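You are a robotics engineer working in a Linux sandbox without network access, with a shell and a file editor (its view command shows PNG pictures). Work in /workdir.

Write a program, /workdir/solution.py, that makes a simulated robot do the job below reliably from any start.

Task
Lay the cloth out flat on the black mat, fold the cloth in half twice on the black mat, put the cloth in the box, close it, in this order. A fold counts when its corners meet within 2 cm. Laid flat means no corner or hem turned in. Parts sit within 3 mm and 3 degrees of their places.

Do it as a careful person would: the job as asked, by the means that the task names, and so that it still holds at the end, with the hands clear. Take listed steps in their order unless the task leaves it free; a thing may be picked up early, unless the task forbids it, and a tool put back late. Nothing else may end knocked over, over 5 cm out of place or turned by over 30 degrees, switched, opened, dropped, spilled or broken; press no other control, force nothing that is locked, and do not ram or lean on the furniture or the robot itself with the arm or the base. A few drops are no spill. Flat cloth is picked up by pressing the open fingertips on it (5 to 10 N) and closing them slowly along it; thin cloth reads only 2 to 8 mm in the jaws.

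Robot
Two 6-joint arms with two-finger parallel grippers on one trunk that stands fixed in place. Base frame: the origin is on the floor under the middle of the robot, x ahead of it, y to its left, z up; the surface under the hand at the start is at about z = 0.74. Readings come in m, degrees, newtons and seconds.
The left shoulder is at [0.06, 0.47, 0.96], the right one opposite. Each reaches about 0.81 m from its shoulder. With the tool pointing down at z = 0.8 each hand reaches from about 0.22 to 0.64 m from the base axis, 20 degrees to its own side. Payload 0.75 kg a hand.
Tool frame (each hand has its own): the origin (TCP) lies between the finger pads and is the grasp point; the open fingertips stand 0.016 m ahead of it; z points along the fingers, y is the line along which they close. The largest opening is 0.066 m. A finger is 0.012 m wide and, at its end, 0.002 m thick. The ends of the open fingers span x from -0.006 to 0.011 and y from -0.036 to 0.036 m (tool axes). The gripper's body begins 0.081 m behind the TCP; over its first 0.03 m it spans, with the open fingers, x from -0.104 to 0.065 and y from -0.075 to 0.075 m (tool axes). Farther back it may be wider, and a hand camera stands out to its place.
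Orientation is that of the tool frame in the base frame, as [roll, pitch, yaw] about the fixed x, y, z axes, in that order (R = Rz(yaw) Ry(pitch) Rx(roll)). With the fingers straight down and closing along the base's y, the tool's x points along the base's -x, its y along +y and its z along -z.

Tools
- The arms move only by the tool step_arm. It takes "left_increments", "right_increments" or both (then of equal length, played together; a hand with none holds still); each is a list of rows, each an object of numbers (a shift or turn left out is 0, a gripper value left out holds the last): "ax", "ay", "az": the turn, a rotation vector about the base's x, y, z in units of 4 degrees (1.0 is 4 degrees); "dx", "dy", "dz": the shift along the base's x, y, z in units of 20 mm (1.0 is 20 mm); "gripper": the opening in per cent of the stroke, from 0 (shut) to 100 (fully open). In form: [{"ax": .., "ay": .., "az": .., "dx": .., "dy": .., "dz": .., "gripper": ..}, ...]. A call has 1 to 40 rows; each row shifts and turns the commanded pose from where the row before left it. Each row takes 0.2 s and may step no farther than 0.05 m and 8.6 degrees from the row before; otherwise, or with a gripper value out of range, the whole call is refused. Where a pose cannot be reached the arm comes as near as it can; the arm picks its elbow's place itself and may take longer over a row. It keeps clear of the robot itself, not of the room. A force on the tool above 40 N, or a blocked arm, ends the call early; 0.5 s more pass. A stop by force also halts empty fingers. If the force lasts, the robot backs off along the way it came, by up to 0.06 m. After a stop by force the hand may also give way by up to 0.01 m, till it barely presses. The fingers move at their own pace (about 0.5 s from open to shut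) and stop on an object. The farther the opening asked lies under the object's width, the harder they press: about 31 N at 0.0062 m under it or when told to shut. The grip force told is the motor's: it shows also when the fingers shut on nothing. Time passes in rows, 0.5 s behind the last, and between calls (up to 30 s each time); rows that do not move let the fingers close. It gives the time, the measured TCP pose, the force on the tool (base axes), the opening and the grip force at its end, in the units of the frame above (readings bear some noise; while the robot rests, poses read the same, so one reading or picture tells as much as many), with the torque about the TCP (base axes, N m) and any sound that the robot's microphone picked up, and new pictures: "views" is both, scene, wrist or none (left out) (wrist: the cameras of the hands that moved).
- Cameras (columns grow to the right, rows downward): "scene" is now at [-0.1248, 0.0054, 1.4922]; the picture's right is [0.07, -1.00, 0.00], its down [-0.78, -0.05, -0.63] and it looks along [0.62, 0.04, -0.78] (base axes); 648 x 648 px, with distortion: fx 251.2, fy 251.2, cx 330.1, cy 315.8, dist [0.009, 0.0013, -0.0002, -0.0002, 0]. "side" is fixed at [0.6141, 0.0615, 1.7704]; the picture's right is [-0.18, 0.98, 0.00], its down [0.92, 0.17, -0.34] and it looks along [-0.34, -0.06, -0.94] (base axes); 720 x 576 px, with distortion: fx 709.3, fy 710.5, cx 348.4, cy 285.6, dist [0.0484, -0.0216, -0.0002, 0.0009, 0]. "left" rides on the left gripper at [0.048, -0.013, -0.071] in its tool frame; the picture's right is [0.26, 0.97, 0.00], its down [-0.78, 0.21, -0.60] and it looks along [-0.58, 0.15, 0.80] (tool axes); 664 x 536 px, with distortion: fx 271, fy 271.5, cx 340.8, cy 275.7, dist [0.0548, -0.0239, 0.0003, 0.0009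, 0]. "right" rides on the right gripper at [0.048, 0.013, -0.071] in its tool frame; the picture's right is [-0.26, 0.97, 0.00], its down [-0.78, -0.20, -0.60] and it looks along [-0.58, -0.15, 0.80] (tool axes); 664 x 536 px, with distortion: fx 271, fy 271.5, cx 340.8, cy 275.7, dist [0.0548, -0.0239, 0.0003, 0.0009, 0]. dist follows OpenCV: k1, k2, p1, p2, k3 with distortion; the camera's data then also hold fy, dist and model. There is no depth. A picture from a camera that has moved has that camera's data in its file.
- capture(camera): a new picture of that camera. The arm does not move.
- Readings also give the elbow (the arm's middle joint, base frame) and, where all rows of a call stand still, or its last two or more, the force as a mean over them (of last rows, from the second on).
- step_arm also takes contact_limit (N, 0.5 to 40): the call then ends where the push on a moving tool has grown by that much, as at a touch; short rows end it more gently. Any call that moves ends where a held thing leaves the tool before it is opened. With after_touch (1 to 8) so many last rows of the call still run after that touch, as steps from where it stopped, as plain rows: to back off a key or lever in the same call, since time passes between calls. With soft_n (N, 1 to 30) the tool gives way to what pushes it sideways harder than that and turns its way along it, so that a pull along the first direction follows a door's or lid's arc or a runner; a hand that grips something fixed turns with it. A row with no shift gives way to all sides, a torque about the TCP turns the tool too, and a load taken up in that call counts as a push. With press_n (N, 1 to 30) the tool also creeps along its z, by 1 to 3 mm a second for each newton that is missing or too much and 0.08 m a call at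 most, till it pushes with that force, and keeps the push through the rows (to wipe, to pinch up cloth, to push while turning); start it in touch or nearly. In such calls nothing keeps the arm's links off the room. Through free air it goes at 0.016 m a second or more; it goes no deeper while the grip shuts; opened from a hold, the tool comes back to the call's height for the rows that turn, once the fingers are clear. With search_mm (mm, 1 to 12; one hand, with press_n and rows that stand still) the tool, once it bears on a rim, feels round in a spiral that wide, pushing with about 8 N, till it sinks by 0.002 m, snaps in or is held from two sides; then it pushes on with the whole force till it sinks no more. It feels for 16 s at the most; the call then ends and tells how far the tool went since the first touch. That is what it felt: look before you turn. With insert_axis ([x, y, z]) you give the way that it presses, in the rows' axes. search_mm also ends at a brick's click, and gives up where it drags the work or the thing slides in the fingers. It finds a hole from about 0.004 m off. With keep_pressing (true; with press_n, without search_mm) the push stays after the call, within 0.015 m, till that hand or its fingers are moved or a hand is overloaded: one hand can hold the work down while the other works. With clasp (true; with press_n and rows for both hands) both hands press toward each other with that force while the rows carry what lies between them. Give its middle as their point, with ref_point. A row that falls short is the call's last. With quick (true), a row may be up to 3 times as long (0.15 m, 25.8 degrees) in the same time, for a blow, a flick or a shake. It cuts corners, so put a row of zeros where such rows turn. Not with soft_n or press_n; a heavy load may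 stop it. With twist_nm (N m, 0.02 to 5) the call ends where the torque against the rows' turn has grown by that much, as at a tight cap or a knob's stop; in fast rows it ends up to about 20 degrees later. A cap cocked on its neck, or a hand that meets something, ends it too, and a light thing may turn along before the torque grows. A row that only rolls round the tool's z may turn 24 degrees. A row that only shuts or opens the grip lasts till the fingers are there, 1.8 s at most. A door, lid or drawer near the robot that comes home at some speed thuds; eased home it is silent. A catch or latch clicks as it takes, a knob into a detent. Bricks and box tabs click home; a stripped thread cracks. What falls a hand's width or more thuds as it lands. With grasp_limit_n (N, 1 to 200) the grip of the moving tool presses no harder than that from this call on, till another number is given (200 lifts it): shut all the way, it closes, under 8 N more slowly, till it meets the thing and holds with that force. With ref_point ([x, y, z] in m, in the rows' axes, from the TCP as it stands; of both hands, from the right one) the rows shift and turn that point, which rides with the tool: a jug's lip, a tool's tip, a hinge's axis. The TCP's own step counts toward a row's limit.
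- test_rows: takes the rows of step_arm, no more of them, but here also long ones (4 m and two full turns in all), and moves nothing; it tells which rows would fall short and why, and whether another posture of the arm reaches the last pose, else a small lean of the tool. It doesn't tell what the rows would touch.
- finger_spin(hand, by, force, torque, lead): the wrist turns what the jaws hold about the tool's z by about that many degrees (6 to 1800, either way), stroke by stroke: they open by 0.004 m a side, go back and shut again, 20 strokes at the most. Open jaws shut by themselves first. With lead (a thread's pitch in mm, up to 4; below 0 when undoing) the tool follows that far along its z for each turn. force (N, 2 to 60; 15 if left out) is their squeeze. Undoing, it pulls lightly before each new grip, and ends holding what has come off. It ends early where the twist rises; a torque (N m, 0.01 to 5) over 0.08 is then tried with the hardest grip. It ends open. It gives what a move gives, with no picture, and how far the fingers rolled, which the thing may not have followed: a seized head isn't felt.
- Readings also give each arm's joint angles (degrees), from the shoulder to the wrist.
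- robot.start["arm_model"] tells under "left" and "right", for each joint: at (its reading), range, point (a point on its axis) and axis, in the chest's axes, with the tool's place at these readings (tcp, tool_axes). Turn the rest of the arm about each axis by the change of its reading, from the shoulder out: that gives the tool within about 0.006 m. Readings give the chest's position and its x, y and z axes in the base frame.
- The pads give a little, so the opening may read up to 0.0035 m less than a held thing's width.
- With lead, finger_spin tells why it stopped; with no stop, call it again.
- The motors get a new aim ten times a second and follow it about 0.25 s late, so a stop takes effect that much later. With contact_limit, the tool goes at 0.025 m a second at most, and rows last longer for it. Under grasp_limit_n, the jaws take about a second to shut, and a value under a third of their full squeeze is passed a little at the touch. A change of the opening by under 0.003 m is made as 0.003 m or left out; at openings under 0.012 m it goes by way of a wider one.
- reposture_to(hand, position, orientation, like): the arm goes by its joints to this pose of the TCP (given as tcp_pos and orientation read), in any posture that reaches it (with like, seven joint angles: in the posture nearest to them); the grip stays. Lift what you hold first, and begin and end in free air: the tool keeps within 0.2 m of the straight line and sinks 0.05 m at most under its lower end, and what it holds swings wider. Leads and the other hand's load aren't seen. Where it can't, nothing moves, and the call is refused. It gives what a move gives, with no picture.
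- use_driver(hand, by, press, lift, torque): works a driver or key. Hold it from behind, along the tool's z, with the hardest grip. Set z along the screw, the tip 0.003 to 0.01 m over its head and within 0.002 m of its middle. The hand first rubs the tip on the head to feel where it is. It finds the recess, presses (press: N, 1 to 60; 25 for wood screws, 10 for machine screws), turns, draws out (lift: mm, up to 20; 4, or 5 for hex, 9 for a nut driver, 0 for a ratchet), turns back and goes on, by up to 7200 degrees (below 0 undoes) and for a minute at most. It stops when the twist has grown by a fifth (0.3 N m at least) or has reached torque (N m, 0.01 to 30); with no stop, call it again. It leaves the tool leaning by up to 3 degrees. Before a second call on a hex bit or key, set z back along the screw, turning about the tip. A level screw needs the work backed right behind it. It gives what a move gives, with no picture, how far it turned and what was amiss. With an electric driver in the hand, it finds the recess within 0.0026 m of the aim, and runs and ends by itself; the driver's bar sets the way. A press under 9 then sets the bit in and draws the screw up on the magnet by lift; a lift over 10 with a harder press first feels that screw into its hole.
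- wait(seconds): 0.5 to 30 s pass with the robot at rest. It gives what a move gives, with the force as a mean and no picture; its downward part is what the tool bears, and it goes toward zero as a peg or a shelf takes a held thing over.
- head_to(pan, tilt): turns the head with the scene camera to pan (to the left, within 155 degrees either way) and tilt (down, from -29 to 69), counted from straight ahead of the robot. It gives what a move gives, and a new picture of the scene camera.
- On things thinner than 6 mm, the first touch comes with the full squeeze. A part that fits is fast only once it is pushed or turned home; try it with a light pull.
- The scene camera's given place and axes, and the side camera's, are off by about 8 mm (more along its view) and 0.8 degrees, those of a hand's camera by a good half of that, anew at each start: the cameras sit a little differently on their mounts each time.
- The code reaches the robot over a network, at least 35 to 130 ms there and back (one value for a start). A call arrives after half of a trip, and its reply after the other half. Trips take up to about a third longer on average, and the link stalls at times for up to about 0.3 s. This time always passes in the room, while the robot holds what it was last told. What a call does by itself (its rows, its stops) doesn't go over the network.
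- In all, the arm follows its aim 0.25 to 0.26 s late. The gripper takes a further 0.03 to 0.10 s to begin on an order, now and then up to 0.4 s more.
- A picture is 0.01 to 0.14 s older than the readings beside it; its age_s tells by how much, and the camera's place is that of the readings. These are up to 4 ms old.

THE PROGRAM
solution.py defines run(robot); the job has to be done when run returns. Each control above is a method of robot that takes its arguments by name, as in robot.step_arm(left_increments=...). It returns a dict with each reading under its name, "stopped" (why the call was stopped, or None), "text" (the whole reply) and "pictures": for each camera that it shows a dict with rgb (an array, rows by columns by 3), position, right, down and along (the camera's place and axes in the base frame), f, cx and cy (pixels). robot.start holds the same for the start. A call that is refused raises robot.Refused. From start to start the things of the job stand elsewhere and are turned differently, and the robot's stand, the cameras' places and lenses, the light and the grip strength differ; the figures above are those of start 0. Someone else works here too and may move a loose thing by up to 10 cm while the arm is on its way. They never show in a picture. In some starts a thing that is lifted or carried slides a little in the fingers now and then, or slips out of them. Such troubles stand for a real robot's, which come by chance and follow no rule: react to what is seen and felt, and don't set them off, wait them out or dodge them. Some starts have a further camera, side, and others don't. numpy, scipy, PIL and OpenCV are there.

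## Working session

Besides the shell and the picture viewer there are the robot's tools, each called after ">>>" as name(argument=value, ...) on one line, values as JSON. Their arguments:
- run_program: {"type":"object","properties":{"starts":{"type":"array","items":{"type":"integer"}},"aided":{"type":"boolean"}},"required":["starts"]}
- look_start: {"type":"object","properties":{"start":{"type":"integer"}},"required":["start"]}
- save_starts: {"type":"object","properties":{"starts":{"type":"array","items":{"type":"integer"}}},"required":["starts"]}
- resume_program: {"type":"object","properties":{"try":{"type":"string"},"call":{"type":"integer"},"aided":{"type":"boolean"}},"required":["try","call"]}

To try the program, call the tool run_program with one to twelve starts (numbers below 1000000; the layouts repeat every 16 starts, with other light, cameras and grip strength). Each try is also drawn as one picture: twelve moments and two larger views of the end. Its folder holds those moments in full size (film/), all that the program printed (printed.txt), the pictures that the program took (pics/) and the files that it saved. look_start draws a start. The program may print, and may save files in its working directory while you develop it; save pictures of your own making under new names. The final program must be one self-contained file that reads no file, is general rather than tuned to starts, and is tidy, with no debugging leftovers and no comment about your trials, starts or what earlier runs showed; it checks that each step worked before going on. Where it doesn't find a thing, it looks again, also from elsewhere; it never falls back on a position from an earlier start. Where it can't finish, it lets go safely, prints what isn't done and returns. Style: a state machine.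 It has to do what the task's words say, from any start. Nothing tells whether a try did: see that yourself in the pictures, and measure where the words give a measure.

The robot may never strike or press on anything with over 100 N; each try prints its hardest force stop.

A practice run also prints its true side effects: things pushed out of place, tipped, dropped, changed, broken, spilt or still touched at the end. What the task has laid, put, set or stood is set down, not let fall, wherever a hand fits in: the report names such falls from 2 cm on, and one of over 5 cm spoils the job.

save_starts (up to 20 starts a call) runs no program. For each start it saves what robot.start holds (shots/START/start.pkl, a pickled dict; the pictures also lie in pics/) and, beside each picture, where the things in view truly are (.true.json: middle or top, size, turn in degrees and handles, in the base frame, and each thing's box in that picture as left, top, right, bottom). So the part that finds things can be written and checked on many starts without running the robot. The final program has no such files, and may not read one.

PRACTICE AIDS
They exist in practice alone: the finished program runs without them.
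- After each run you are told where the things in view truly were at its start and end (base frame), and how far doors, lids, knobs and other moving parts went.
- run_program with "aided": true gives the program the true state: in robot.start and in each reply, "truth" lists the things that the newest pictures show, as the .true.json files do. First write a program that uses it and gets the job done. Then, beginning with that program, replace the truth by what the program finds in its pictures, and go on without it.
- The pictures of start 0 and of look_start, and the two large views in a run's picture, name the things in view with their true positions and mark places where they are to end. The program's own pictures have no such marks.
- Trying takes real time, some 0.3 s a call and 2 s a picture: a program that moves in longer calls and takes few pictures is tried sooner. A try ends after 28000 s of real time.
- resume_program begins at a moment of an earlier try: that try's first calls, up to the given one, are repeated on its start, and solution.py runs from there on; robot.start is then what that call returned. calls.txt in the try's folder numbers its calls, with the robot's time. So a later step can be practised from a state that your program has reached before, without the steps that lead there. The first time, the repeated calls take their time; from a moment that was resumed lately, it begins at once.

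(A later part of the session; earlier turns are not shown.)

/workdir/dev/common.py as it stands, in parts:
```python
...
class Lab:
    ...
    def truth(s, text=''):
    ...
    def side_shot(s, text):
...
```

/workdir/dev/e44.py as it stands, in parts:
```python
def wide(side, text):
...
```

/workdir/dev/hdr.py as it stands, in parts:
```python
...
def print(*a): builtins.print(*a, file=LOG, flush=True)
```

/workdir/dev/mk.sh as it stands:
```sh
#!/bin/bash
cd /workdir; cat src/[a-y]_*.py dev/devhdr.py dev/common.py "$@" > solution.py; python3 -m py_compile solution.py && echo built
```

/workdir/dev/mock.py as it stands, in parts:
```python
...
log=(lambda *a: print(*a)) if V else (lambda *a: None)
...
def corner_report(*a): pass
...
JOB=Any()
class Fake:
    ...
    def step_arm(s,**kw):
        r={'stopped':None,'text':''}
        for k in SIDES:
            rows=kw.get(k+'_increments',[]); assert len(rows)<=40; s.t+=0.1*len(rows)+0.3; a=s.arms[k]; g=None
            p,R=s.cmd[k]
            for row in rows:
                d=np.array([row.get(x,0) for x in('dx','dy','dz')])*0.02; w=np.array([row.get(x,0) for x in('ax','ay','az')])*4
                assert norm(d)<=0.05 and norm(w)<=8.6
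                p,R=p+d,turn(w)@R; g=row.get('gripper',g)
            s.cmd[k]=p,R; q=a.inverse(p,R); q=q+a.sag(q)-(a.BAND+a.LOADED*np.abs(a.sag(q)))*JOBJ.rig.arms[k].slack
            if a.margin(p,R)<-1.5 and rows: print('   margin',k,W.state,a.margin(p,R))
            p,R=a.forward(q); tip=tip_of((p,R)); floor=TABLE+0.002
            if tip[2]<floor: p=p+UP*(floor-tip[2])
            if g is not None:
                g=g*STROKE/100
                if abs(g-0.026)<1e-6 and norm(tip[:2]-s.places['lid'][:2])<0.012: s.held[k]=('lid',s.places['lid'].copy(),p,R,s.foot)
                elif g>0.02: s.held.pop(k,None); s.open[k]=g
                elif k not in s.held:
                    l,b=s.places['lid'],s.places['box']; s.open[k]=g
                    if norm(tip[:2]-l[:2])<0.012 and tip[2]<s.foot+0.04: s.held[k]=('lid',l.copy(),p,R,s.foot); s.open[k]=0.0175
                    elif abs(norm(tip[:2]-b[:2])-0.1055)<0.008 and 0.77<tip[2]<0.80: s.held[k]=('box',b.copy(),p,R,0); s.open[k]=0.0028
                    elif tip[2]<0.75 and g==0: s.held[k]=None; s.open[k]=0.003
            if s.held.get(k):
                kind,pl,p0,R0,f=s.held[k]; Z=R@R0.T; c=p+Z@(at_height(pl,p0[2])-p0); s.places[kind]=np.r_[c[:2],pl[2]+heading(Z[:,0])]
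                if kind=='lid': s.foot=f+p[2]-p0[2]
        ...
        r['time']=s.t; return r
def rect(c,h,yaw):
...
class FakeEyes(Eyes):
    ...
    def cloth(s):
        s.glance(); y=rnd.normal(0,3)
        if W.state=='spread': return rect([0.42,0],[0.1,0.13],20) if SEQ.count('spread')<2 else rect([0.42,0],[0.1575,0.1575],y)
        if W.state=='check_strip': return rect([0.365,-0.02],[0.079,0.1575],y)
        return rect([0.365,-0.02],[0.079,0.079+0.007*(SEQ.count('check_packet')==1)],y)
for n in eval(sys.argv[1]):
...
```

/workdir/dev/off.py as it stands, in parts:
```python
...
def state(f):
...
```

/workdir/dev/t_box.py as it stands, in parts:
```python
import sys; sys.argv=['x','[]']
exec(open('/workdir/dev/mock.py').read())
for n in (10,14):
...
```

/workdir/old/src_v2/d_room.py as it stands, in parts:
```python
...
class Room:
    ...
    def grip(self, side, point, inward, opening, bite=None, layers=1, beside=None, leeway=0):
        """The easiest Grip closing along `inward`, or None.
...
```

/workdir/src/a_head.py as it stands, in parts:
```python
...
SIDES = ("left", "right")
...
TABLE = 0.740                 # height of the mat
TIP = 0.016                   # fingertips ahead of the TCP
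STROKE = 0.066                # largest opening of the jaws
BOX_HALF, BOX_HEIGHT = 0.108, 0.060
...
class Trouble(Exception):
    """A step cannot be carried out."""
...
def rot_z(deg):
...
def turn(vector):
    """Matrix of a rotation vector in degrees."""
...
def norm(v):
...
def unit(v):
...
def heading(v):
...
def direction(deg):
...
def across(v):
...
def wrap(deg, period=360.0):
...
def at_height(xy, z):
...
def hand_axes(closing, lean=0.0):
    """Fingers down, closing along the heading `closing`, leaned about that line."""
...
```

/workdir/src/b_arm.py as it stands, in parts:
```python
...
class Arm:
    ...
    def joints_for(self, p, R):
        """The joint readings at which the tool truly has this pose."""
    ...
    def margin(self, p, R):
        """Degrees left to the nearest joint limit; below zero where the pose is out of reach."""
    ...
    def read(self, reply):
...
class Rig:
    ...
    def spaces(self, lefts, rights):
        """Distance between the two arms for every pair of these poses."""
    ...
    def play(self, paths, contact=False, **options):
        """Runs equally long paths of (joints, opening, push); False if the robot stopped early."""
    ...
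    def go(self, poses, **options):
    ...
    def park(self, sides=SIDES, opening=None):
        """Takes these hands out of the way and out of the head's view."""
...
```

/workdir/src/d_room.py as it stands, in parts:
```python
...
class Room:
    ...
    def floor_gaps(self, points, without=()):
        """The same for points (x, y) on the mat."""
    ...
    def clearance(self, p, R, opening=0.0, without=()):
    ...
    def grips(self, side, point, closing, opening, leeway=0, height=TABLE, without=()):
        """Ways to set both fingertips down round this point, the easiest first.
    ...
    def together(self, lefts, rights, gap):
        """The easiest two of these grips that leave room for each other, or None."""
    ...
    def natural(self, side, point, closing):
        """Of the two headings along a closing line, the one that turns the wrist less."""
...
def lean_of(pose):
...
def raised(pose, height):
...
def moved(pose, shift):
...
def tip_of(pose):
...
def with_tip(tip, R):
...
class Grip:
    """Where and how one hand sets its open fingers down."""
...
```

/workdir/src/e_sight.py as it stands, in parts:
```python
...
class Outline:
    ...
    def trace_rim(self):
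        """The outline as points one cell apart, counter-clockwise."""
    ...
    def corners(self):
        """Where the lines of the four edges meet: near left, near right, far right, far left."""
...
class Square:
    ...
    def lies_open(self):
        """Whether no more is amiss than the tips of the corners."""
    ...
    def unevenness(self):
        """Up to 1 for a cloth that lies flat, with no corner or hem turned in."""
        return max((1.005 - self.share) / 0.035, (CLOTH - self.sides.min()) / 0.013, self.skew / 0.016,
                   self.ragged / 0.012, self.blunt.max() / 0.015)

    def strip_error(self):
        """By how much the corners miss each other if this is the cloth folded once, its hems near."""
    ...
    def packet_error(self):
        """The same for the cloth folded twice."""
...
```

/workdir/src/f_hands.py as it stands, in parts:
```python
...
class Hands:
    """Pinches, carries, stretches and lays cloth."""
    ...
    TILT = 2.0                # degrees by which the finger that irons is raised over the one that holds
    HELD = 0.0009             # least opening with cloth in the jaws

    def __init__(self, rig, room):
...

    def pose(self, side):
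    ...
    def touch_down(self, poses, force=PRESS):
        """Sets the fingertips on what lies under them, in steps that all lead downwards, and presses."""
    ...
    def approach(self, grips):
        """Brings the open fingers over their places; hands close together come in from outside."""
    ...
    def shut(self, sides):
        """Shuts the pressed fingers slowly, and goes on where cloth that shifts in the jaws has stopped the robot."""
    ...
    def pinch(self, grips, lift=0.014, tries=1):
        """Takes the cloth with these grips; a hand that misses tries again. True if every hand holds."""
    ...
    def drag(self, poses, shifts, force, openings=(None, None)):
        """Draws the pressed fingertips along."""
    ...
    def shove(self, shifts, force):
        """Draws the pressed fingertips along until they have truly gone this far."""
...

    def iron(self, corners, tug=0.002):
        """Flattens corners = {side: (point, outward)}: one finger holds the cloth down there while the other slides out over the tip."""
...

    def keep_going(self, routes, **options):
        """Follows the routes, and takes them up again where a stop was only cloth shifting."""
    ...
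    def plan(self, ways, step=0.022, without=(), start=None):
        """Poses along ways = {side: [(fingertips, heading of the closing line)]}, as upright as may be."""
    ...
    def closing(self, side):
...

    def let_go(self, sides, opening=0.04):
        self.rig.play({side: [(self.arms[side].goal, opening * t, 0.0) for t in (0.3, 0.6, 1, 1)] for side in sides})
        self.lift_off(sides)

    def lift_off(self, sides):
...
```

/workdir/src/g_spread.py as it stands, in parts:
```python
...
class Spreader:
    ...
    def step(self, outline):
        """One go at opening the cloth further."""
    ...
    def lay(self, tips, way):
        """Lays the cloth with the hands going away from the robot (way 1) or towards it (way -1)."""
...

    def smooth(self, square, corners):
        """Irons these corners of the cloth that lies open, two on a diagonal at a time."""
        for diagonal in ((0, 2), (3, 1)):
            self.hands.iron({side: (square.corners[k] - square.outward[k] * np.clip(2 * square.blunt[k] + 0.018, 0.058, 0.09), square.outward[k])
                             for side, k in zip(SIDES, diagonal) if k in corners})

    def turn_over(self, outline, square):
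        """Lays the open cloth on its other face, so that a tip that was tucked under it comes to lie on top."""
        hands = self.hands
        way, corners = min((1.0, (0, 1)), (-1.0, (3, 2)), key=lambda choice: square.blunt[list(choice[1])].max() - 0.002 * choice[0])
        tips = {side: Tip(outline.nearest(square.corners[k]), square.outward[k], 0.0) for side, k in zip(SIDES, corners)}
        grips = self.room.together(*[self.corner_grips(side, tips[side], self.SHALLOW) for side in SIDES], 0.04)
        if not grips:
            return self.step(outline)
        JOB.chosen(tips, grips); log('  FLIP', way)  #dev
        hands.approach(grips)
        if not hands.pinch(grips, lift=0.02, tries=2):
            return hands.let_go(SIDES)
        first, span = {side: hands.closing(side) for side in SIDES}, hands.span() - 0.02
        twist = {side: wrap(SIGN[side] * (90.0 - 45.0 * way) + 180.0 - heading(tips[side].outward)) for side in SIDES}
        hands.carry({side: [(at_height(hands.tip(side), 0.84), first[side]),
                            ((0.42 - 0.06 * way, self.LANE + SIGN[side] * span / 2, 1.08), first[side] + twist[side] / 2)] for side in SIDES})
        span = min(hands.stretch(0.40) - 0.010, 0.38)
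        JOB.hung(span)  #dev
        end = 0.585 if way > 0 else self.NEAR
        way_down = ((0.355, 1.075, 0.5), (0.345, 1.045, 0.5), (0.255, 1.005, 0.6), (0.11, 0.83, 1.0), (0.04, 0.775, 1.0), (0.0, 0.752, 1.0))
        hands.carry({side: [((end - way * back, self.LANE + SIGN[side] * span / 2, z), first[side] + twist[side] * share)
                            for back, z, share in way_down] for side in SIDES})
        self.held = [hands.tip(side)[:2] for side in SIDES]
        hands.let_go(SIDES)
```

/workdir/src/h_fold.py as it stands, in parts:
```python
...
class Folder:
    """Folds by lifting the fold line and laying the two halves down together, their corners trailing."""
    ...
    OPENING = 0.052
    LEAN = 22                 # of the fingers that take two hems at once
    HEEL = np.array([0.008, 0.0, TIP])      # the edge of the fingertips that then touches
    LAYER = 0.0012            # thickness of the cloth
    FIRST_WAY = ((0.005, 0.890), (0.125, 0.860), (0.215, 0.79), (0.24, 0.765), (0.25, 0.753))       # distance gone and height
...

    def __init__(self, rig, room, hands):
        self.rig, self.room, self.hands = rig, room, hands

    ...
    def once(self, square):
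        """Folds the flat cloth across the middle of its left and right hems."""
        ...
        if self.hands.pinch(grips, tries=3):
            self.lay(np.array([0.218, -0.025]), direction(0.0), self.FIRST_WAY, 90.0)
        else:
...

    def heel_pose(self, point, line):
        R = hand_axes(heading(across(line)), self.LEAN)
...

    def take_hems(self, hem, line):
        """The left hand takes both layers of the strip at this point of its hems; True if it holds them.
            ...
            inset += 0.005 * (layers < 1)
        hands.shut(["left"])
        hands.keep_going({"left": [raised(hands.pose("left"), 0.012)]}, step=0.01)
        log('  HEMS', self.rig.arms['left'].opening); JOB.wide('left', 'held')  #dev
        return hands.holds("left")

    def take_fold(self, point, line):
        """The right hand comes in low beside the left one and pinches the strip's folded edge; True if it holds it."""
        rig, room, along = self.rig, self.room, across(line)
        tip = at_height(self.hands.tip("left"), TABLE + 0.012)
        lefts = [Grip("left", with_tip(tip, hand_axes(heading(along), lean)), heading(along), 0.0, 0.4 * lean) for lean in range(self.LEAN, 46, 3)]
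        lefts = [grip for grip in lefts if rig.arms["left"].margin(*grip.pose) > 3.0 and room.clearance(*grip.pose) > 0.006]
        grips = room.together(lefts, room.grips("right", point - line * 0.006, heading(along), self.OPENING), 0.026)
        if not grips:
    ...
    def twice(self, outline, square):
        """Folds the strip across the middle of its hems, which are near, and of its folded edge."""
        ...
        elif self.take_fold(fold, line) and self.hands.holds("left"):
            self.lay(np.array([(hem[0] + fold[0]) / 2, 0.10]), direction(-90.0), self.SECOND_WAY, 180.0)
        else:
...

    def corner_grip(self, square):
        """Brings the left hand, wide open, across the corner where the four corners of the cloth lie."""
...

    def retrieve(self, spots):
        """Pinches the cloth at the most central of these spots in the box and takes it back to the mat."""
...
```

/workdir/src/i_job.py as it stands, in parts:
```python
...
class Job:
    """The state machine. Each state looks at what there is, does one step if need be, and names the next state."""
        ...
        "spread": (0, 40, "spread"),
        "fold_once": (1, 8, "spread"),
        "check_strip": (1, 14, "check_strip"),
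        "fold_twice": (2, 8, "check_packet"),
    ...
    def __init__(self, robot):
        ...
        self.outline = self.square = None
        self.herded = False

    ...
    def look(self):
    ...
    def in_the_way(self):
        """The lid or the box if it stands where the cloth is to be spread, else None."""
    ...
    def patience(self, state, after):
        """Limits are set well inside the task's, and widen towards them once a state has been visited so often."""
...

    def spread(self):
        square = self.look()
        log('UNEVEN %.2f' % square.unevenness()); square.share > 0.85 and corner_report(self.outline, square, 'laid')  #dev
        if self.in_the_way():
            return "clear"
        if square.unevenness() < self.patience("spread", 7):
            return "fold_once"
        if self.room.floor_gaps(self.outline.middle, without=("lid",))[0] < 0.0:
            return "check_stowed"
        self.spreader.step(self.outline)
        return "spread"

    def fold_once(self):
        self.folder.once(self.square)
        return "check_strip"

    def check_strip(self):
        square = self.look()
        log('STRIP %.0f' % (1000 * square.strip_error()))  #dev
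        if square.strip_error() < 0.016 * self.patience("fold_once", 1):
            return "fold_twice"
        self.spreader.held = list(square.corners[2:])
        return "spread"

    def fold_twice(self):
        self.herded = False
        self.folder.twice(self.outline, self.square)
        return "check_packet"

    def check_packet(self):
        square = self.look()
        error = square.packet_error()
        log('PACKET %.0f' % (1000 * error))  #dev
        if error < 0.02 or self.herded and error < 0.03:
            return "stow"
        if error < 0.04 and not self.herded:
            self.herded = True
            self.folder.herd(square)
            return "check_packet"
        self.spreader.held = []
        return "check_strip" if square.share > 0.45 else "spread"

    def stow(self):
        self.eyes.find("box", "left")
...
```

```bash
cd /workdir; cat > /tmp/k2.py <<'P'
exec(open('/workdir/dev/off.py').read())
rig, room = state('/workdir/runs/078_start32/strip.pkl'); H = Hands(rig, room); F = Folder(rig, room, H); F.LEAN = 16
print(room.places)
def trial(cy, hx, start, way, line):
    hem, fold = np.array([hx, cy]), np.array([hx + 0.158, cy]); ln = np.array([1., 0]); along = across(ln)
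    tip = at_height(hem + ln * 0.015, TABLE + 0.012)
    lefts = [Grip("left", with_tip(tip, hand_axes(heading(along), lean)), heading(along), 0.0, 0.4 * lean) for lean in range(F.LEAN, 46, 3)]
    lefts = [g for g in lefts if rig.arms["left"].margin(*g.pose) > 3.0 and room.clearance(*g.pose) > 0.006]
    gr = room.together(lefts, room.grips("right", fold - ln * 0.006, heading(along), 0.052), 0.028)
    if not gr: print('no grips'); return
    print('grips', [(round(g.closing), round(lean_of(g.pose))) for g in gr])
    st = {g.side: raised(g.pose, 0.012) for g in gr}
    tips = {s: tip_of(st[s])[:2] for s in SIDES}; middle = (tips['left'] + tips['right']) / 2
    twist = wrap(line - heading(tips["left"] - tips["right"]))
    course = [(middle, 0.80, 0.0), (middle, F.HANG, 0.0), (start, F.HANG, twist)] + [(start + way * g, z, twist) for g, z in F.SECOND_WAY]
    ways = {s: [(at_height(p, z) + rot_z(a) @ at_height(tips[s] - middle, 0.0), heading(st[s][1][:, 1]) + a) for p, z, a in course] for s in SIDES}
    try: r = H.plan(ways, 0.015, start=st)
    except Trouble as e: print('T', e); return
    for k in list(range(0, len(r['left']), 6)) + [-1]:
        print('  ', ' | '.join('%s z%s cl%d q6=%d' % (tip_of(r[s][k]).round(2), (r[s][k][1][:, 2]).round(2), heading(r[s][k][1][:, 1]), rig.arms[s].joints_for(*r[s][k])[5]) for s in SIDES), 'gap %.0f' % (1000 * rig.spaces([r['left'][k]], [r['right'][k]])[0, 0]))
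print('-y'); trial(-0.025, 0.325, np.array([0.40, 0.10]), direction(-90), 180)
print('+x'); trial(-0.025, 0.325, np.array([0.225, 0.0]), direction(0), 90)
print('-x'); trial(-0.025, 0.325, np.array([0.54, 0.0]), direction(180), 90)
P
python3 /tmp/k2.py
```

```text
{'lid': array([ 0.36, -0.47, 90.  ]), 'box': array([ 0.41  ,  0.39  , -4.2494])}
-y
grips [(90, 37), (90, 12)]
   [ 0.34 -0.02  0.77] z[ 0.57 -0.   -0.82] cl89 q6=-97 | [ 0.48 -0.02  0.76] z[ 0.19  0.   -0.98] cl90 q6=53 gap 28
   [ 0.34 -0.02  0.8 ] z[ 0.33 -0.02 -0.94] cl90 q6=-77 | [ 0.48 -0.02  0.8 ] z[ 0.07  0.1  -0.99] cl90 q6=47 gap 28
   [ 0.34 -0.02  0.89] z[ 0.25 -0.09 -0.96] cl92 q6=-71 | [ 0.48 -0.02  0.89] z[ 0.06  0.21 -0.98] cl92 q6=42 gap 28
   [0.34 0.03 0.92] z[ 0.29 -0.01 -0.96] cl90 q6=-69 | [0.47 0.03 0.92] z[ 0.16  0.38 -0.91] cl87 q6=51 gap 28
   [0.33 0.1  0.91] z[ 0.31 -0.05 -0.95] cl91 q6=-71 | [0.47 0.1  0.91] z[ 0.23  0.55 -0.8 ] cl88 q6=53 gap 28
   [0.33 0.03 0.87] z[ 0.25 -0.03 -0.97] cl90 q6=-71 | [0.47 0.03 0.87] z[ 0.1   0.33 -0.94] cl87 q6=50 gap 28
   [ 0.33 -0.05  0.84] z[ 0.26 -0.09 -0.96] cl92 q6=-75 | [ 0.47 -0.05  0.84] z[-0.05  0.12 -0.99] cl92 q6=40 gap 28
   [ 0.33 -0.12  0.79] z[ 0.25 -0.22 -0.94] cl90 q6=-73 | [ 0.47 -0.12  0.79] z[-0.06  0.06 -1.  ] cl91 q6=36 gap 28
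   [ 0.33 -0.16  0.75] z[ 0.21 -0.47 -0.86] cl86 q6=-67 | [ 0.47 -0.16  0.75] z[-0.  0. -1.] cl90 q6=38 gap 28
+x
grips [(90, 37), (90, 12)]
   [ 0.34 -0.02  0.77] z[ 0.57 -0.   -0.82] cl89 q6=-97 | [ 0.48 -0.02  0.76] z[ 0.19  0.   -0.98] cl90 q6=53 gap 28
   [ 0.34 -0.02  0.8 ] z[ 0.33 -0.02 -0.94] cl90 q6=-77 | [ 0.48 -0.02  0.8 ] z[ 0.07  0.1  -0.99] cl90 q6=47 gap 28
   [ 0.34 -0.02  0.89] z[ 0.25 -0.09 -0.96] cl92 q6=-71 | [ 0.48 -0.02  0.89] z[ 0.06  0.21 -0.98] cl92 q6=42 gap 28
   [ 0.31 -0.    0.92] z[ 0.3  -0.14 -0.94] cl84 q6=-67 | [ 0.42 -0.03  0.92] z[-0.05  0.16 -0.99] cl82 q6=55 gap 28
   [0.28 0.03 0.92] z[ 0.29 -0.19 -0.94] cl65 q6=-52 | [ 0.34 -0.05  0.92] z[-0.12  0.13 -0.98] cl61 q6=79 gap 28
   [0.24 0.06 0.92] z[ 0.12 -0.21 -0.97] cl34 q6=-13 | [ 0.25 -0.06  0.92] z[-0.05  0.11 -0.99] cl30 q6=119 gap 28
   [0.26 0.07 0.88] z[-0.07 -0.27 -0.96] cl2 q6=36 | [ 0.26 -0.07  0.88] z[ 0.08  0.09 -0.99] cl2 q6=154 gap 28
   [0.34 0.07 0.86] z[-0.04 -0.28 -0.96] cl1 q6=46 | [ 0.34 -0.07  0.86] z[ 0.04  0.1  -0.99] cl0 q6=143 gap 28
   [0.41 0.07 0.82] z[-0.02 -0.29 -0.96] cl0 q6=53 | [ 0.41 -0.07  0.82] z[ 0.02  0.1  -0.99] cl0 q6=136 gap 28
   [0.47 0.07 0.76] z[-0.01 -0.29 -0.96] cl0 q6=57 | [ 0.47 -0.07  0.76] z[ 0.01  0.1  -0.99] cl0 q6=132 gap 28
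   [0.48 0.07 0.75] z[-0.01 -0.29 -0.96] cl0 q6=58 | [ 0.48 -0.07  0.75] z[ 0.01  0.1  -0.99] cl0 q6=131 gap 28
-x
grips [(90, 37), (90, 12)]
   [ 0.34 -0.02  0.77] z[ 0.57 -0.   -0.82] cl89 q6=-97 | [ 0.48 -0.02  0.76] z[ 0.19  0.   -0.98] cl90 q6=53 gap 28
   [ 0.34 -0.02  0.8 ] z[ 0.33 -0.02 -0.94] cl90 q6=-77 | [ 0.48 -0.02  0.8 ] z[ 0.07  0.1  -0.99] cl90 q6=47 gap 28
   [ 0.34 -0.02  0.89] z[ 0.25 -0.09 -0.96] cl92 q6=-71 | [ 0.48 -0.02  0.89] z[ 0.06  0.21 -0.98] cl92 q6=42 gap 28
   [ 0.39 -0.    0.92] z[ 0.33 -0.17 -0.93] cl73 q6=-47 | [ 0.49 -0.04  0.92] z[ 0.06  0.28 -0.96] cl69 q6=62 gap 28
   [0.47 0.04 0.92] z[ 0.23 -0.23 -0.95] cl50 q6=-7 | [ 0.52 -0.05  0.92] z[ 0.09  0.29 -0.95] cl42 q6=85 gap 28
   [0.54 0.07 0.91] z[ 0.16 -0.24 -0.96] cl9 q6=42 | [ 0.54 -0.07  0.91] z[ 0.2   0.16 -0.97] cl6 q6=124 gap 28
   [0.47 0.07 0.87] z[-0.03 -0.28 -0.96] cl1 q6=52 | [ 0.47 -0.07  0.87] z[ 0.04  0.1  -0.99] cl0 q6=133 gap 28
   [0.39 0.07 0.84] z[-0.02 -0.29 -0.96] cl0 q6=50 | [ 0.39 -0.07  0.84] z[ 0.02  0.1  -0.99] cl0 q6=138 gap 28
   [0.32 0.07 0.79] z[-0.01 -0.29 -0.96] cl0 q6=48 | [ 0.32 -0.07  0.79] z[ 0.01  0.1  -0.99] cl0 q6=144 gap 28
   [0.29 0.07 0.75] z[-0.01 -0.29 -0.96] cl0 q6=48 | [ 0.29 -0.07  0.75] z[ 0.01  0.1  -0.99] cl0 q6=147 gap 28
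```

```bash
cd /workdir; python3 - <<'P'
def sub(f, a, b, n=1):
    s = open(f).read(); assert s.count(a) >= 1, (f, a); open(f, 'w').write(s.replace(a, b, n))
def between(f, a, b, new):
    s = open(f).read(); i = s.index(a); j = s.index(b, i) if b else len(s); open(f, 'w').write(s[:i] + new + s[j:])
between('src/f_hands.py', '    def iron(', '    def keep_going', '''    def iron(self, corners, tug=0.0):
        """Flattens corners = {side: (point, outward)}: one finger holds the cloth down there while the other slides out over the tip."""
        options = [self.room.grips(side, point + out * self.WIDE / 2, heading(out), self.WIDE, leeway=15) for side, (point, out) in corners.items()]
        both = len(options) == 2 and self.room.together(*options, 0.075)
        for grips in [both] if both else [found[:1] for found in options if found]:
            outs = {grip.side: direction(grip.closing) * np.sign(direction(grip.closing) @ corners[grip.side][1]) for grip in grips}
            shifts = {side: out * (self.WIDE - 0.012) / 2 for side, out in outs.items()}
            poses = {grip.side: with_tip(tip_of(moved(grip.pose, -shifts[grip.side])),
                                         turn(at_height(across(outs[grip.side]), 0.0) * -self.TILT) @ grip.pose[1]) for grip in grips}
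            self.rig.park([side for side in SIDES if side not in poses])
            self.approach([Grip(side, pose, None, 0.012, 0.0) for side, pose in poses.items()])
            self.touch_down(poses, 9.0)
            goals = {side: self.arms[side].p[:2] + shifts[side] + outs[side] * tug for side in poses}
            self.drag(poses, shifts, 9.0, (0.012, self.WIDE))
            lacks = {side: (goals[side] - self.arms[side].p[:2]) @ outs[side] for side in poses}
            log('  IRON', {g.side: (round(g.closing), round(lean_of(g.pose)), round(1000 * lacks[g.side], 1)) for g in grips})  #dev
            self.shove({side: outs[side] * lack for side, lack in lacks.items() if lack > 0.001}, 9.0)
            self.lift_off(list(poses))

''')
sub('src/f_hands.py', '    HELD = 0.0009', '    WIDE = STROKE - 0.002\n    HELD = 0.0009')
sub('src/g_spread.py', '''for side, k in zip(SIDES, diagonal) if k in corners})''', '''for side, k in zip(SIDES, diagonal) if k in corners}, tug=0.002)''')
sub('src/h_fold.py', 'LEAN = 22 ', 'LEAN = 16 ')
between('src/h_fold.py', '    def heel_pose(', '    def take_hems', '''    def heel_pose(self, point, line, lean=LEAN):
        R = hand_axes(self.room.natural("left", point, heading(across(line))), 0.0)
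        R = turn(at_height(across(line), 0.0) * -lean) @ R
        return at_height(point, TABLE + 0.002) - R @ self.heel(R), R

    @staticmethod
    def heel(R):
        """The edge of the leaning fingertips that touches, in the tool frame."""
        return np.array([0.008 if R[2, 0] < 0 else -0.004, 0.0, TIP])

    def feel(self, point, line, within, lean=LEAN):
        """Sets the heel of the left fingers down on this point, to within so much along the line; returns its height."""
        arm, aim = self.rig.arms["left"], point
        for _ in range(3):
            if self.hands.tip("left")[2] < TABLE + 0.02:
                self.rig.go({"left": raised(self.hands.pose("left"), 0.03)})
            self.hands.touch_down({"left": self.heel_pose(aim, line, lean)})
            heel = arm.p + arm.R @ self.heel(arm.R)
            miss = heel[:2] - point
            if abs(miss @ line) < within and norm(miss) < within + 0.002:
                break
            aim = aim - 0.5 * miss
        log('  FEEL', (1000 * miss).round(1), round(1000 * (heel[2] - TABLE), 2), arm.force)  #dev
        return heel[2]

    def layers_at(self, square, k):
        """Feels how many layers lie a little way in from this corner, and a little farther."""
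        corner, out = square.corners[k], square.outward[k]
        self.rig.park(["right"])
        self.hands.approach([Grip("left", self.heel_pose(corner + out * 0.008, out, 20), None, 0.0, 0.0)])
        mat, *heights = (self.feel(corner - out * inset, out, within, 20) for inset, within in ((-0.008, 0.004), (0.016, 0.002), (0.030, 0.003)))
        self.hands.lift_off(["left"])
        log('  THICK', ((np.array(heights) - mat) / self.LAYER).round(2))  #dev
        return [round((height - mat) / self.LAYER) for height in heights]

''')
sub('src/h_fold.py', '''    HEEL = np.array([0.008, 0.0, TIP])      # the edge of the fingertips that then touches
''', '')
sub('src/h_fold.py', '''        hands.shut(["left"])
        hands.keep_going({"left": [raised(hands.pose("left"), 0.012)]}, step=0.01)
''', '''        hands.shut(["left"])
        for deeper in (0.012, 0.018):
            log('  SHUT', self.rig.arms['left'].opening)  #dev
            if self.rig.arms["left"].opening > self.TWO_LAYERS:
                break
            hands.keep_going({"left": [raised(hands.pose("left"), 0.004)]}, step=0.01)
            hands.open(["left"], self.OPENING)
            self.feel(hem + line * (inset + deeper), line, 0.004)
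            JOB.wide('left', 'again')  #dev
            hands.shut(["left"])
        hands.keep_going({"left": [raised(hands.pose("left"), 0.012)]}, step=0.01)
''')
sub('src/h_fold.py', "    LAYER = 0.0012 ", "    TWO_LAYERS = 0.004        # least opening of the jaws on loops of two layers\n    LAYER = 0.0012 ")
sub('src/f_hands.py', '''    def let_go(self, sides, opening=0.04):
        self.rig.play({side: [(self.arms[side].goal, opening * t, 0.0) for t in (0.3, 0.6, 1, 1)] for side in sides})
''', '''    def open(self, sides, opening):
        self.rig.play({side: [(self.arms[side].goal, opening * t, 0.0) for t in (0.3, 0.6, 1, 1)] for side in sides})

    def let_go(self, sides, opening=0.04):
        self.open(sides, opening)
''')
sub('src/h_fold.py', "self.OPENING), 0.026)", "self.OPENING), 0.028)")
sub('src/h_fold.py', "self.lay(np.array([(hem[0] + fold[0]) / 2, 0.10]), direction(-90.0), self.SECOND_WAY, 180.0)", "self.lay(np.array([0.54, 0.0]), direction(180.0), self.SECOND_WAY, 90.0)")
between('src/h_fold.py', '    def corner_grip(', '    def retrieve', '''    def smooth(self, square, corners):
        """Irons the upper layer at corners = {side: index}."""
        self.hands.iron({side: (square.corners[k] - square.outward[k] * 0.058, square.outward[k]) for side, k in corners.items()})

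    def way_in(self, into, out):
        """Poses that draw the hanging cloth over a wall of the box, so that it trails and comes to lie straight."""
        hands, box = self.hands, self.room.places["box"]
        here, first = hands.tip("left")[:2], hands.closing("left")
        last, wall = first + wrap(heading(into) - heading(out)), box[:2] - into * BOX_HALF
        way = [(at_height(here - out * back, z), first) for back, z in ((0.005, 0.80), (0.04, 0.89), (0.07, 0.99))]
        way += [(at_height(wall + into * gone, z), last) for gone, z in self.STOW_WAY]
        if self.room.floor_gaps([wall - into * 0.05 + across(into) * aside for aside in (-0.08, 0.0, 0.08)], without=("box",)).min() < 0.01:
            raise Trouble("there is no room beside the box")
        return hands.plan({"left": way}, 0.014, without=("box",))

    def stow(self, square):
        """Takes the folded cloth by its last fold, which is near, and lays it in the box; False if it was not picked up."""
        hands, box = self.hands, self.room.places["box"]
        out = -across(unit(square.corners[1] - square.corners[0]))
        grips = self.room.grips("left", square.corners[:2].mean(0) - out * 0.007, heading(across(out)), self.OPENING)
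        if not grips:
            raise Trouble("the folded cloth is out of reach")
        self.rig.park(["right"])
        hands.approach(grips[:1])
        if not hands.pinch(grips[:1], tries=2):
            hands.let_go(["left"])
            return False
        JOB.truth('taken'); JOB.wide('left', 'taken')  #dev
        for into in sorted((direction(box[2] + 90.0 * k) for k in range(4)), key=lambda into: -into @ out):
            try:
                route = self.way_in(into, out)
            except Trouble:
                continue
            n = int(np.argmin([norm(tip_of(p) - at_height(box[:2] - into * (BOX_HALF + 0.04), 0.92)) for p in route['left']])) + 1  #dev
            hands.keep_going({'left': route['left'][:n]}, step=0.04, twist=7.5); JOB.truth('over %s' % self.rig.arms['left'].opening); JOB.side_shot('over'); route = {'left': route['left'][n:]}  #dev
            hands.keep_going(route, step=0.04, twist=7.5)
            JOB.truth('in %s' % self.rig.arms['left'].opening)  #dev
            hands.let_go(["left"], 0.035)
            return True
        raise Trouble("there is no way into the box")

''')
sub('src/h_fold.py', '''
    def __init__(self, rig, room, hands):''', '''    STOW_WAY = ((-0.04, 0.99), (-0.04, 0.92), (0.0, 0.912), (0.06, 0.893), (0.10, 0.855), (0.13, 0.81), (0.15, 0.775), (0.165, 0.76), (0.18, 0.757))

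    def __init__(self, rig, room, hands):''')
between('src/i_job.py', '    def spread(self):', '    def stow(self):', '''    def spread(self):
        square, ironed = self.look(), self.ironed
        log('UNEVEN %.2f' % square.unevenness()); square.share > 0.85 and corner_report(self.outline, square, 'ironed' if ironed else 'laid')  #dev
        if self.in_the_way():
            return "clear"
        if self.room.floor_gaps(self.outline.middle, without=("lid",))[0] < 0.0:
            return "check_stowed"
        if square.lies_open() and not ironed:
            return "iron"
        self.ironed = False
        if square.unevenness() < self.patience("iron", 3):
            return "fold_once"
        if square.lies_open() and square.blunt.max() > 0.013:
            self.spreader.turn_over(self.outline, square)
        else:
            self.spreader.step(self.outline)
        return "spread"

    def iron(self):
        self.ironed = True
        self.spreader.smooth(self.square, range(4))
        return "spread"

    def fold_once(self):
        self.folder.once(self.square)
        return "check_strip"

    def check_strip(self):
        square, ironed, self.ironed = self.look(), self.ironed, False
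        log('STRIP %.0f' % (1000 * square.strip_error()))  #dev
        if square.strip_error() > 0.016 * self.patience("fold_once", 1):
            self.spreader.held = list(square.corners[2:])
            return "spread"
        if ironed:
            return "fold_twice"
        self.ironed = True
        self.folder.smooth(square, {"left": 0, "right": 1})
        return "check_strip"

    def fold_twice(self):
        self.folder.twice(self.outline, self.square)
        return "check_packet"

    def check_packet(self):
        square, ironed, self.ironed = self.look(), self.ironed, False
        error = square.packet_error()
        log('PACKET %.0f' % (1000 * error))  #dev
        if error > 0.035:
            self.spreader.held = []
            return "check_strip" if square.share > 0.45 else "spread"
        if ironed:
            self.folder.layers_at(square, 3)
            return "stow"
        self.ironed = True
        self.folder.smooth(square, {"left": 3})
        return "check_packet"

''')
sub('src/i_job.py', "self.herded = False", "self.ironed = False")
sub('src/i_job.py', '''        "fold_once": (1, 8''', '''        "iron": (0, 16, "spread"),
        "fold_once": (1, 8''')
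sub('src/i_job.py', '"check_strip": (1, 14', '"check_strip": (1, 24')
sub('src/e_sight.py', 'self.skew / 0.016', 'self.skew / 0.025')
sub('dev/mock.py', "return rect([0.365,-0.02],[0.079,0.1575],y)", "return rect([0.40,-0.025],[0.079,0.1575],y)")
sub('dev/mock.py', "        if W.state=='spread': return rect(", "        if W.state=='spread' and SEQ.count('spread')==3:\n            o=rect([0.42,0],[0.1575,0.1575],y); c=o.corners()[n%4]; o.mask&=(np.linalg.norm(o.ORIGIN+np.indices(o.SHAPE).transpose(1,2,0)*o.CELL-c,axis=2)>0.02); o.rim=o.trace_rim(); return o\n        if W.state=='spread': return rect(")
sub('dev/mock.py', "return rect([0.365,-0.02],[0.079,0.079+0.007*(SEQ.count('check_packet')==1)],y)", "return rect([0.36,0.0],[0.079,0.079],y)")
P
time python3 dev/mock.py "range(0,16,3)" 2>&1 | tail -50
```

```text
start 0
Trouble at 'fold_twice': the folded edge is out of reach
The cloth lies folded in the box, and the box is closed.
   t=670 box off 0 {'clear': 3, 'spread': 5, 'iron': 2, 'check_strip': 2, 'check_packet': 2, 'check_stowed': 2, 'return_box': 2, 'fetch_lid': 3, 'close': 2, 'check_closed': 3}
start 3
Trouble at 'fold_twice': the folded edge is out of reach
The cloth lies folded in the box, and the box is closed.
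   t=666 box off 0 {'clear': 3, 'spread': 5, 'iron': 2, 'check_strip': 2, 'check_packet': 2, 'check_stowed': 2, 'return_box': 2, 'fetch_lid': 3, 'close': 2, 'check_closed': 3}
start 6
Trouble at 'fold_twice': the folded edge is out of reach
The cloth lies folded in the box, and the box is closed.
   t=668 box off 0 {'clear': 3, 'spread': 5, 'iron': 2, 'check_strip': 2, 'check_packet': 2, 'check_stowed': 2, 'return_box': 2, 'fetch_lid': 3, 'close': 2, 'check_closed': 3}
start 9
Trouble at 'fold_twice': the folded edge is out of reach
The cloth lies folded in the box, and the box is closed.
   t=673 box off 0 {'clear': 3, 'spread': 5, 'iron': 2, 'check_strip': 2, 'check_packet': 2, 'check_stowed': 2, 'return_box': 2, 'fetch_lid': 3, 'close': 2, 'check_closed': 3}
start 12
Trouble at 'fold_twice': the folded edge is out of reach
The cloth lies folded in the box, and the box is closed.
   t=668 box off 0 {'clear': 3, 'spread': 5, 'iron': 2, 'check_strip': 2, 'check_packet': 2, 'check_stowed': 2, 'return_box': 2, 'fetch_lid': 3, 'close': 2, 'check_closed': 3}
start 15
Trouble at 'fold_twice': the folded edge is out of reach
The cloth lies folded in the box, and the box is closed.
   t=671 box off 0 {'clear': 3, 'spread': 5, 'iron': 2, 'check_strip': 2, 'check_packet': 2, 'check_stowed': 2, 'return_box': 2, 'fetch_lid': 3, 'close': 2, 'check_closed': 3}
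real	0m46.245s
user	0m45.612s
sys	0m0.488s
```

```bash
cd /workdir; cat > /tmp/k3.py <<'P'
exec(open('/workdir/dev/off.py').read())
rig, room = state('/workdir/runs/078_start32/strip.pkl'); H = Hands(rig, room); F = Folder(rig, room, H)
def trial(cy, hx, depth):
    hem, fold = np.array([hx, cy]), np.array([hx + 0.158, cy]); ln = np.array([1., 0]); along = across(ln)
    tip = at_height(hem + ln * depth, TABLE + 0.012)
    lefts = [Grip("left", with_tip(tip, hand_axes(heading(along), lean)), heading(along), 0.0, 0.4 * lean) for lean in range(F.LEAN, 50, 3)]
    lefts = [g for g in lefts if rig.arms["left"].margin(*g.pose) > 3.0 and room.clearance(*g.pose) > 0.006]
    gr = room.together(lefts, room.grips("right", fold - ln * 0.006, heading(along), 0.052), 0.028)
    return gr and (round(lean_of(gr[0].pose)), round(gr[1].closing), round(math.degrees(math.asin(gr[1].pose[1][0, 2]))))
for hx in (0.295, 0.31, 0.325):
    for cy in (-0.025, -0.05, -0.07):
        print(hx, cy, [trial(cy, hx, d) for d in (0.010, 0.018, 0.025, 0.032)], round(1000 * room.clearance(*F.heel_pose(np.array([hx - 0.009, cy]), np.array([1., 0])), 0.052)), round(rig.arms['left'].margin(*F.heel_pose(np.array([hx + 0.02, cy]), np.array([1., 0])))))
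P
python3 /tmp/k3.py; grep -h "SQUARE\|TRUTH look" runs/078_start32/printed.txt runs/078_start32/*.log 2>/dev/null | head; ls runs/078_start32
```

```text
0.295 -0.025 [(25, 90, 6), (28, 90, 6), (31, 90, 6), (34, 90, 6)] 41 14
0.295 -0.05 [(16, 90, 0), (19, 90, 0), (25, 90, 0), (28, 90, 0)] 41 9
0.295 -0.07 [(16, 90, 0), (19, 90, 0), (22, 90, 0), (25, 90, 0)] 41 4
0.31 -0.025 [(34, 90, 12), (37, 90, 12), (40, 90, 12), (43, 90, 12)] 56 12
0.31 -0.05 [(19, 90, 0), (22, 90, 0), (25, 90, 0), (28, 90, 0)] 56 7
0.31 -0.07 [(16, 90, 0), (22, 90, 0), (25, 90, 0), (28, 90, 0)] 56 2
0.325 -0.025 [(37, 90, 12), (40, 90, 12), (40, 90, 12), (43, 90, 12)] 60 11
0.325 -0.05 [(28, 90, 6), (31, 90, 6), (34, 90, 6), (37, 90, 6)] 60 6
0.325 -0.07 [(19, 90, 0), (22, 90, 0), (25, 90, 0), (28, 90, 0)] 60 0
calls.txt
film
film.png
ironed.pkl
log.txt
packet.pkl
pics
printed.txt
shot01.png
shot02.png
shot03.png
shot04.png
shot05.png
shot06.png
shot07.png
shot08.png
shot09.png
shot10.png
shot11.png
shot12.png
shot13.png
shot14.png
snap01.pkl
snap02.pkl
snap03.pkl
snap04.pkl
solution.py
strip.pkl
trace.txt
```

```bash
cd /workdir; sed -i 's/np.array(\[0.218, -0.025\])/np.array([0.212, -0.043])/' src/h_fold.py
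sed -i "s/floor=TABLE+0.002$/floor=TABLE+0.002+0.0012*(W.state=='fold_twice' and tip[0]>0.316)/; s/rect(\[0.40,-0.025\]/rect([0.394,-0.043]/" dev/mock.py
python3 dev/mock.py "range(0,16,2)" 2>&1 | grep -v "^The cloth" | cut -c1-120 > /tmp/a & python3 dev/mock.py "range(1,16,2)" 2>&1 | grep -v "^The cloth" | cut -c1-120; wait; cat /tmp/a; cat dev/brief.py dev/corn.py dev/sh4.py; nproc
```

```text
start 1
   t=554 box off 0 {'clear': 3, 'spread': 5, 'iron': 2, 'check_strip': 2, 'check_packet': 2, 'check_stowed': 2, 'return_
start 3
   t=554 box off 0 {'clear': 3, 'spread': 5, 'iron': 2, 'check_strip': 2, 'check_packet': 2, 'check_stowed': 2, 'return_
start 5
   t=553 box off 0 {'clear': 3, 'spread': 5, 'iron': 2, 'check_strip': 2, 'check_packet': 2, 'check_stowed': 2, 'return_
start 7
   t=553 box off 0 {'clear': 3, 'spread': 5, 'iron': 2, 'check_strip': 2, 'check_packet': 2, 'check_stowed': 2, 'return_
start 9
   t=561 box off 0 {'clear': 3, 'spread': 5, 'iron': 2, 'check_strip': 2, 'check_packet': 2, 'check_stowed': 2, 'return_
start 11
   t=548 box off 0 {'clear': 3, 'spread': 5, 'iron': 2, 'check_strip': 2, 'check_packet': 2, 'check_stowed': 2, 'return_
start 13
   t=565 box off 0 {'clear': 4, 'spread': 5, 'iron': 2, 'check_strip': 2, 'check_packet': 2, 'check_stowed': 2, 'return_
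start 15
   t=558 box off 0 {'clear': 3, 'spread': 5, 'iron': 2, 'check_strip': 2, 'check_packet': 2, 'check_stowed': 2, 'return_
start 0
   t=558 box off 0 {'clear': 3, 'spread': 5, 'iron': 2, 'check_strip': 2, 'check_packet': 2, 'check_stowed': 2, 'return_
start 2
   t=555 box off 0 {'clear': 3, 'spread': 5, 'iron': 2, 'check_strip': 2, 'check_packet': 2, 'check_stowed': 2, 'return_
start 4
   t=528 box off 0 {'clear': 2, 'spread': 5, 'iron': 2, 'check_strip': 2, 'check_packet': 2, 'check_stowed': 2, 'fetch_l
start 6
   t=558 box off 0 {'clear': 3, 'spread': 5, 'iron': 2, 'check_strip': 2, 'check_packet': 2, 'check_stowed': 2, 'return_
start 8
   t=523 box off 0 {'clear': 2, 'spread': 5, 'iron': 2, 'check_strip': 2, 'check_packet': 2, 'check_stowed': 2, 'fetch_l
start 10
   t=559 box off 0 {'clear': 3, 'spread': 5, 'iron': 2, 'check_strip': 2, 'check_packet': 2, 'check_stowed': 2, 'return_
start 12
   t=555 box off 0 {'clear': 3, 'spread': 5, 'iron': 2, 'check_strip': 2, 'check_packet': 2, 'check_stowed': 2, 'return_
start 14
   t=554 box off 0 {'clear': 3, 'spread': 5, 'iron': 2, 'check_strip': 2, 'check_packet': 2, 'check_stowed': 2, 'return_
import sys,re,glob
for r in sys.argv[1:]:
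  for d in sorted(glob.glob('/workdir/runs/%s*'%r),key=lambda d:int(d.split('start')[1])):
    print('=====',d.split('/')[-1]); out=[]; line=''
    for l in open(d+'/log.txt'):
        l=l.rstrip()
        if l.startswith('=='):
            st=l.split()[1]
            if st in('spread',) and line.startswith('sp'): line+=' |'
            else: out.append(line); line='sp' if st=='spread' else st+' '+l.split()[3]
        elif l.startswith('TRUTH'):
            m=re.search(r'TRUTH (\w+).* open ([\d.]+) top ([\d.]+) sides (\[.*?\]) max (\d+)',l)
            if line.startswith('sp'): line+=' '+m[2]
            else: line+=' %s:%s'%(m[1],m[5] if int(m[5])<120 else m[4].replace(' ',''))
        elif l.startswith('UNEVEN'):
            u=float(l.split()[1]); line+='(%.1f)'%u if u<3 else ''
        elif re.match(r'STRIP|PACKET|TROUBLE|CONTENTS|TIME|  LAYERS|  HEMS|Traceback|  SEARCHED',l): line+=' '+l.strip()[:60]
        elif l.startswith('CLOSED?'): line+=' '+l[:l.index('{')] if '{' in l else l
        elif l.startswith('  PINCH') and not line.startswith('sp'): line+=' p'+','.join('%.1f'%(1000*float(x)) for x in re.findall(r'\((0\.\d+)',l))
    out.append(line)
    print('\n'.join(o for o in out if o and not re.fullmatch(r'(survey|clear|return_box|fetch_lid|close) t=\d+',o)))
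import sys,re,glob,numpy as np
for r in sys.argv[1:]:
  for d in sorted(glob.glob('/workdir/runs/%s*'%r),key=lambda d:int(d.split('start')[1])):
    L=open(d+'/log.txt').read().split('\n'); last=None; st=''
    for l in L:
        if l.startswith('CORNERS'): last=l
        if l.startswith('=='):
            st=l.split()[1]
            if st=='fold_once': print('=====',d.split('/')[-1], last[13:] if last else '')
        m=re.match(r'TRUTH (\w+).*(\[\[.*\]\])$',l)
        if m and st in('fold_once','check_strip','fold_twice','check_packet','stow','check_stowed','x') and m[1] not in ('laid','end'):
            oc=np.array(eval(m[2]))*1000; o=oc-[*np.median(oc[:,:2],axis=0),740]
            print('  %-12s %-6s'%(st,m[1]),' '.join('c%d(%4.0f,%4.0f,%3.0f)'%(i,*o[i]) for i in range(4)),' med',np.median(oc[:,:2],axis=0))
"""sh4.py W PATTERN RUNPREFIX... : mosaics of the snaps whose text matches, one row per start"""
import sys,re
sys.path.insert(0,'/workdir/dev')
exec(open('/workdir/dev/off.py').read())
W=int(sys.argv[1]); pat=sys.argv[2]; rows=[]
for r in sys.argv[3:]:
    for d in sorted(glob.glob('/workdir/runs/%s*'%r),key=lambda d:int(d.split('start')[1])):
        I=[]
        for f in sorted(glob.glob(d+'/snap*.pkl')):
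            s=load(f)
            if not re.search(pat,s['text']) or not s['truth'] or len(s['views'])<2: continue
            oc=np.array(s['truth']['own_corners']); c=np.array(s['truth']['centre'][:2])
            im,px=mosaic(s['views'],c,float(os.environ.get('H',0.2)),W)
            for i,p in enumerate(oc): cv2.circle(im,px(p),2,(0,0,255),-1); cv2.putText(im,str(i),(px(p)[0]+4+9*(i%2),px(p)[1]+12*(i//2)),0,0.45,(255,255,255),1)
            cv2.putText(im,d.split('start')[1]+' '+f[-6:-4]+' '+s['text'],(3,14),0,0.5,(255,255,255),1); I.append(im)
        rows+=I
grid(rows,int(os.environ.get('C',5))); print(len(rows))
2
```

```bash
cd /workdir; cat > dev/full.py <<'P'
import traceback
def run(robot):
    global JOB
    job = Job(robot); JOB = Lab(job.rig, job.room); JOB.limit = 700
    V = int(abs(robot.start['left_tcp_pos'][0] * 1e4 + robot.start['right_tcp_pos'][1] * 1e4 + 0.5))
    Hands.TILT = (1.5, 2.5)[V % 2]; log('VARIANT tilt', Hands.TILT)
    def stop(): raise SystemExit
    job.return_box = stop
    try: job.run()
    except SystemExit: log('TIME')
    except Exception: log(traceback.format_exc())
    log('END t=%.0f' % job.rig.reply['time'], job.visits); JOB.truth('end')
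P
dev/mk.sh dev/full.py
```

```text
built
```

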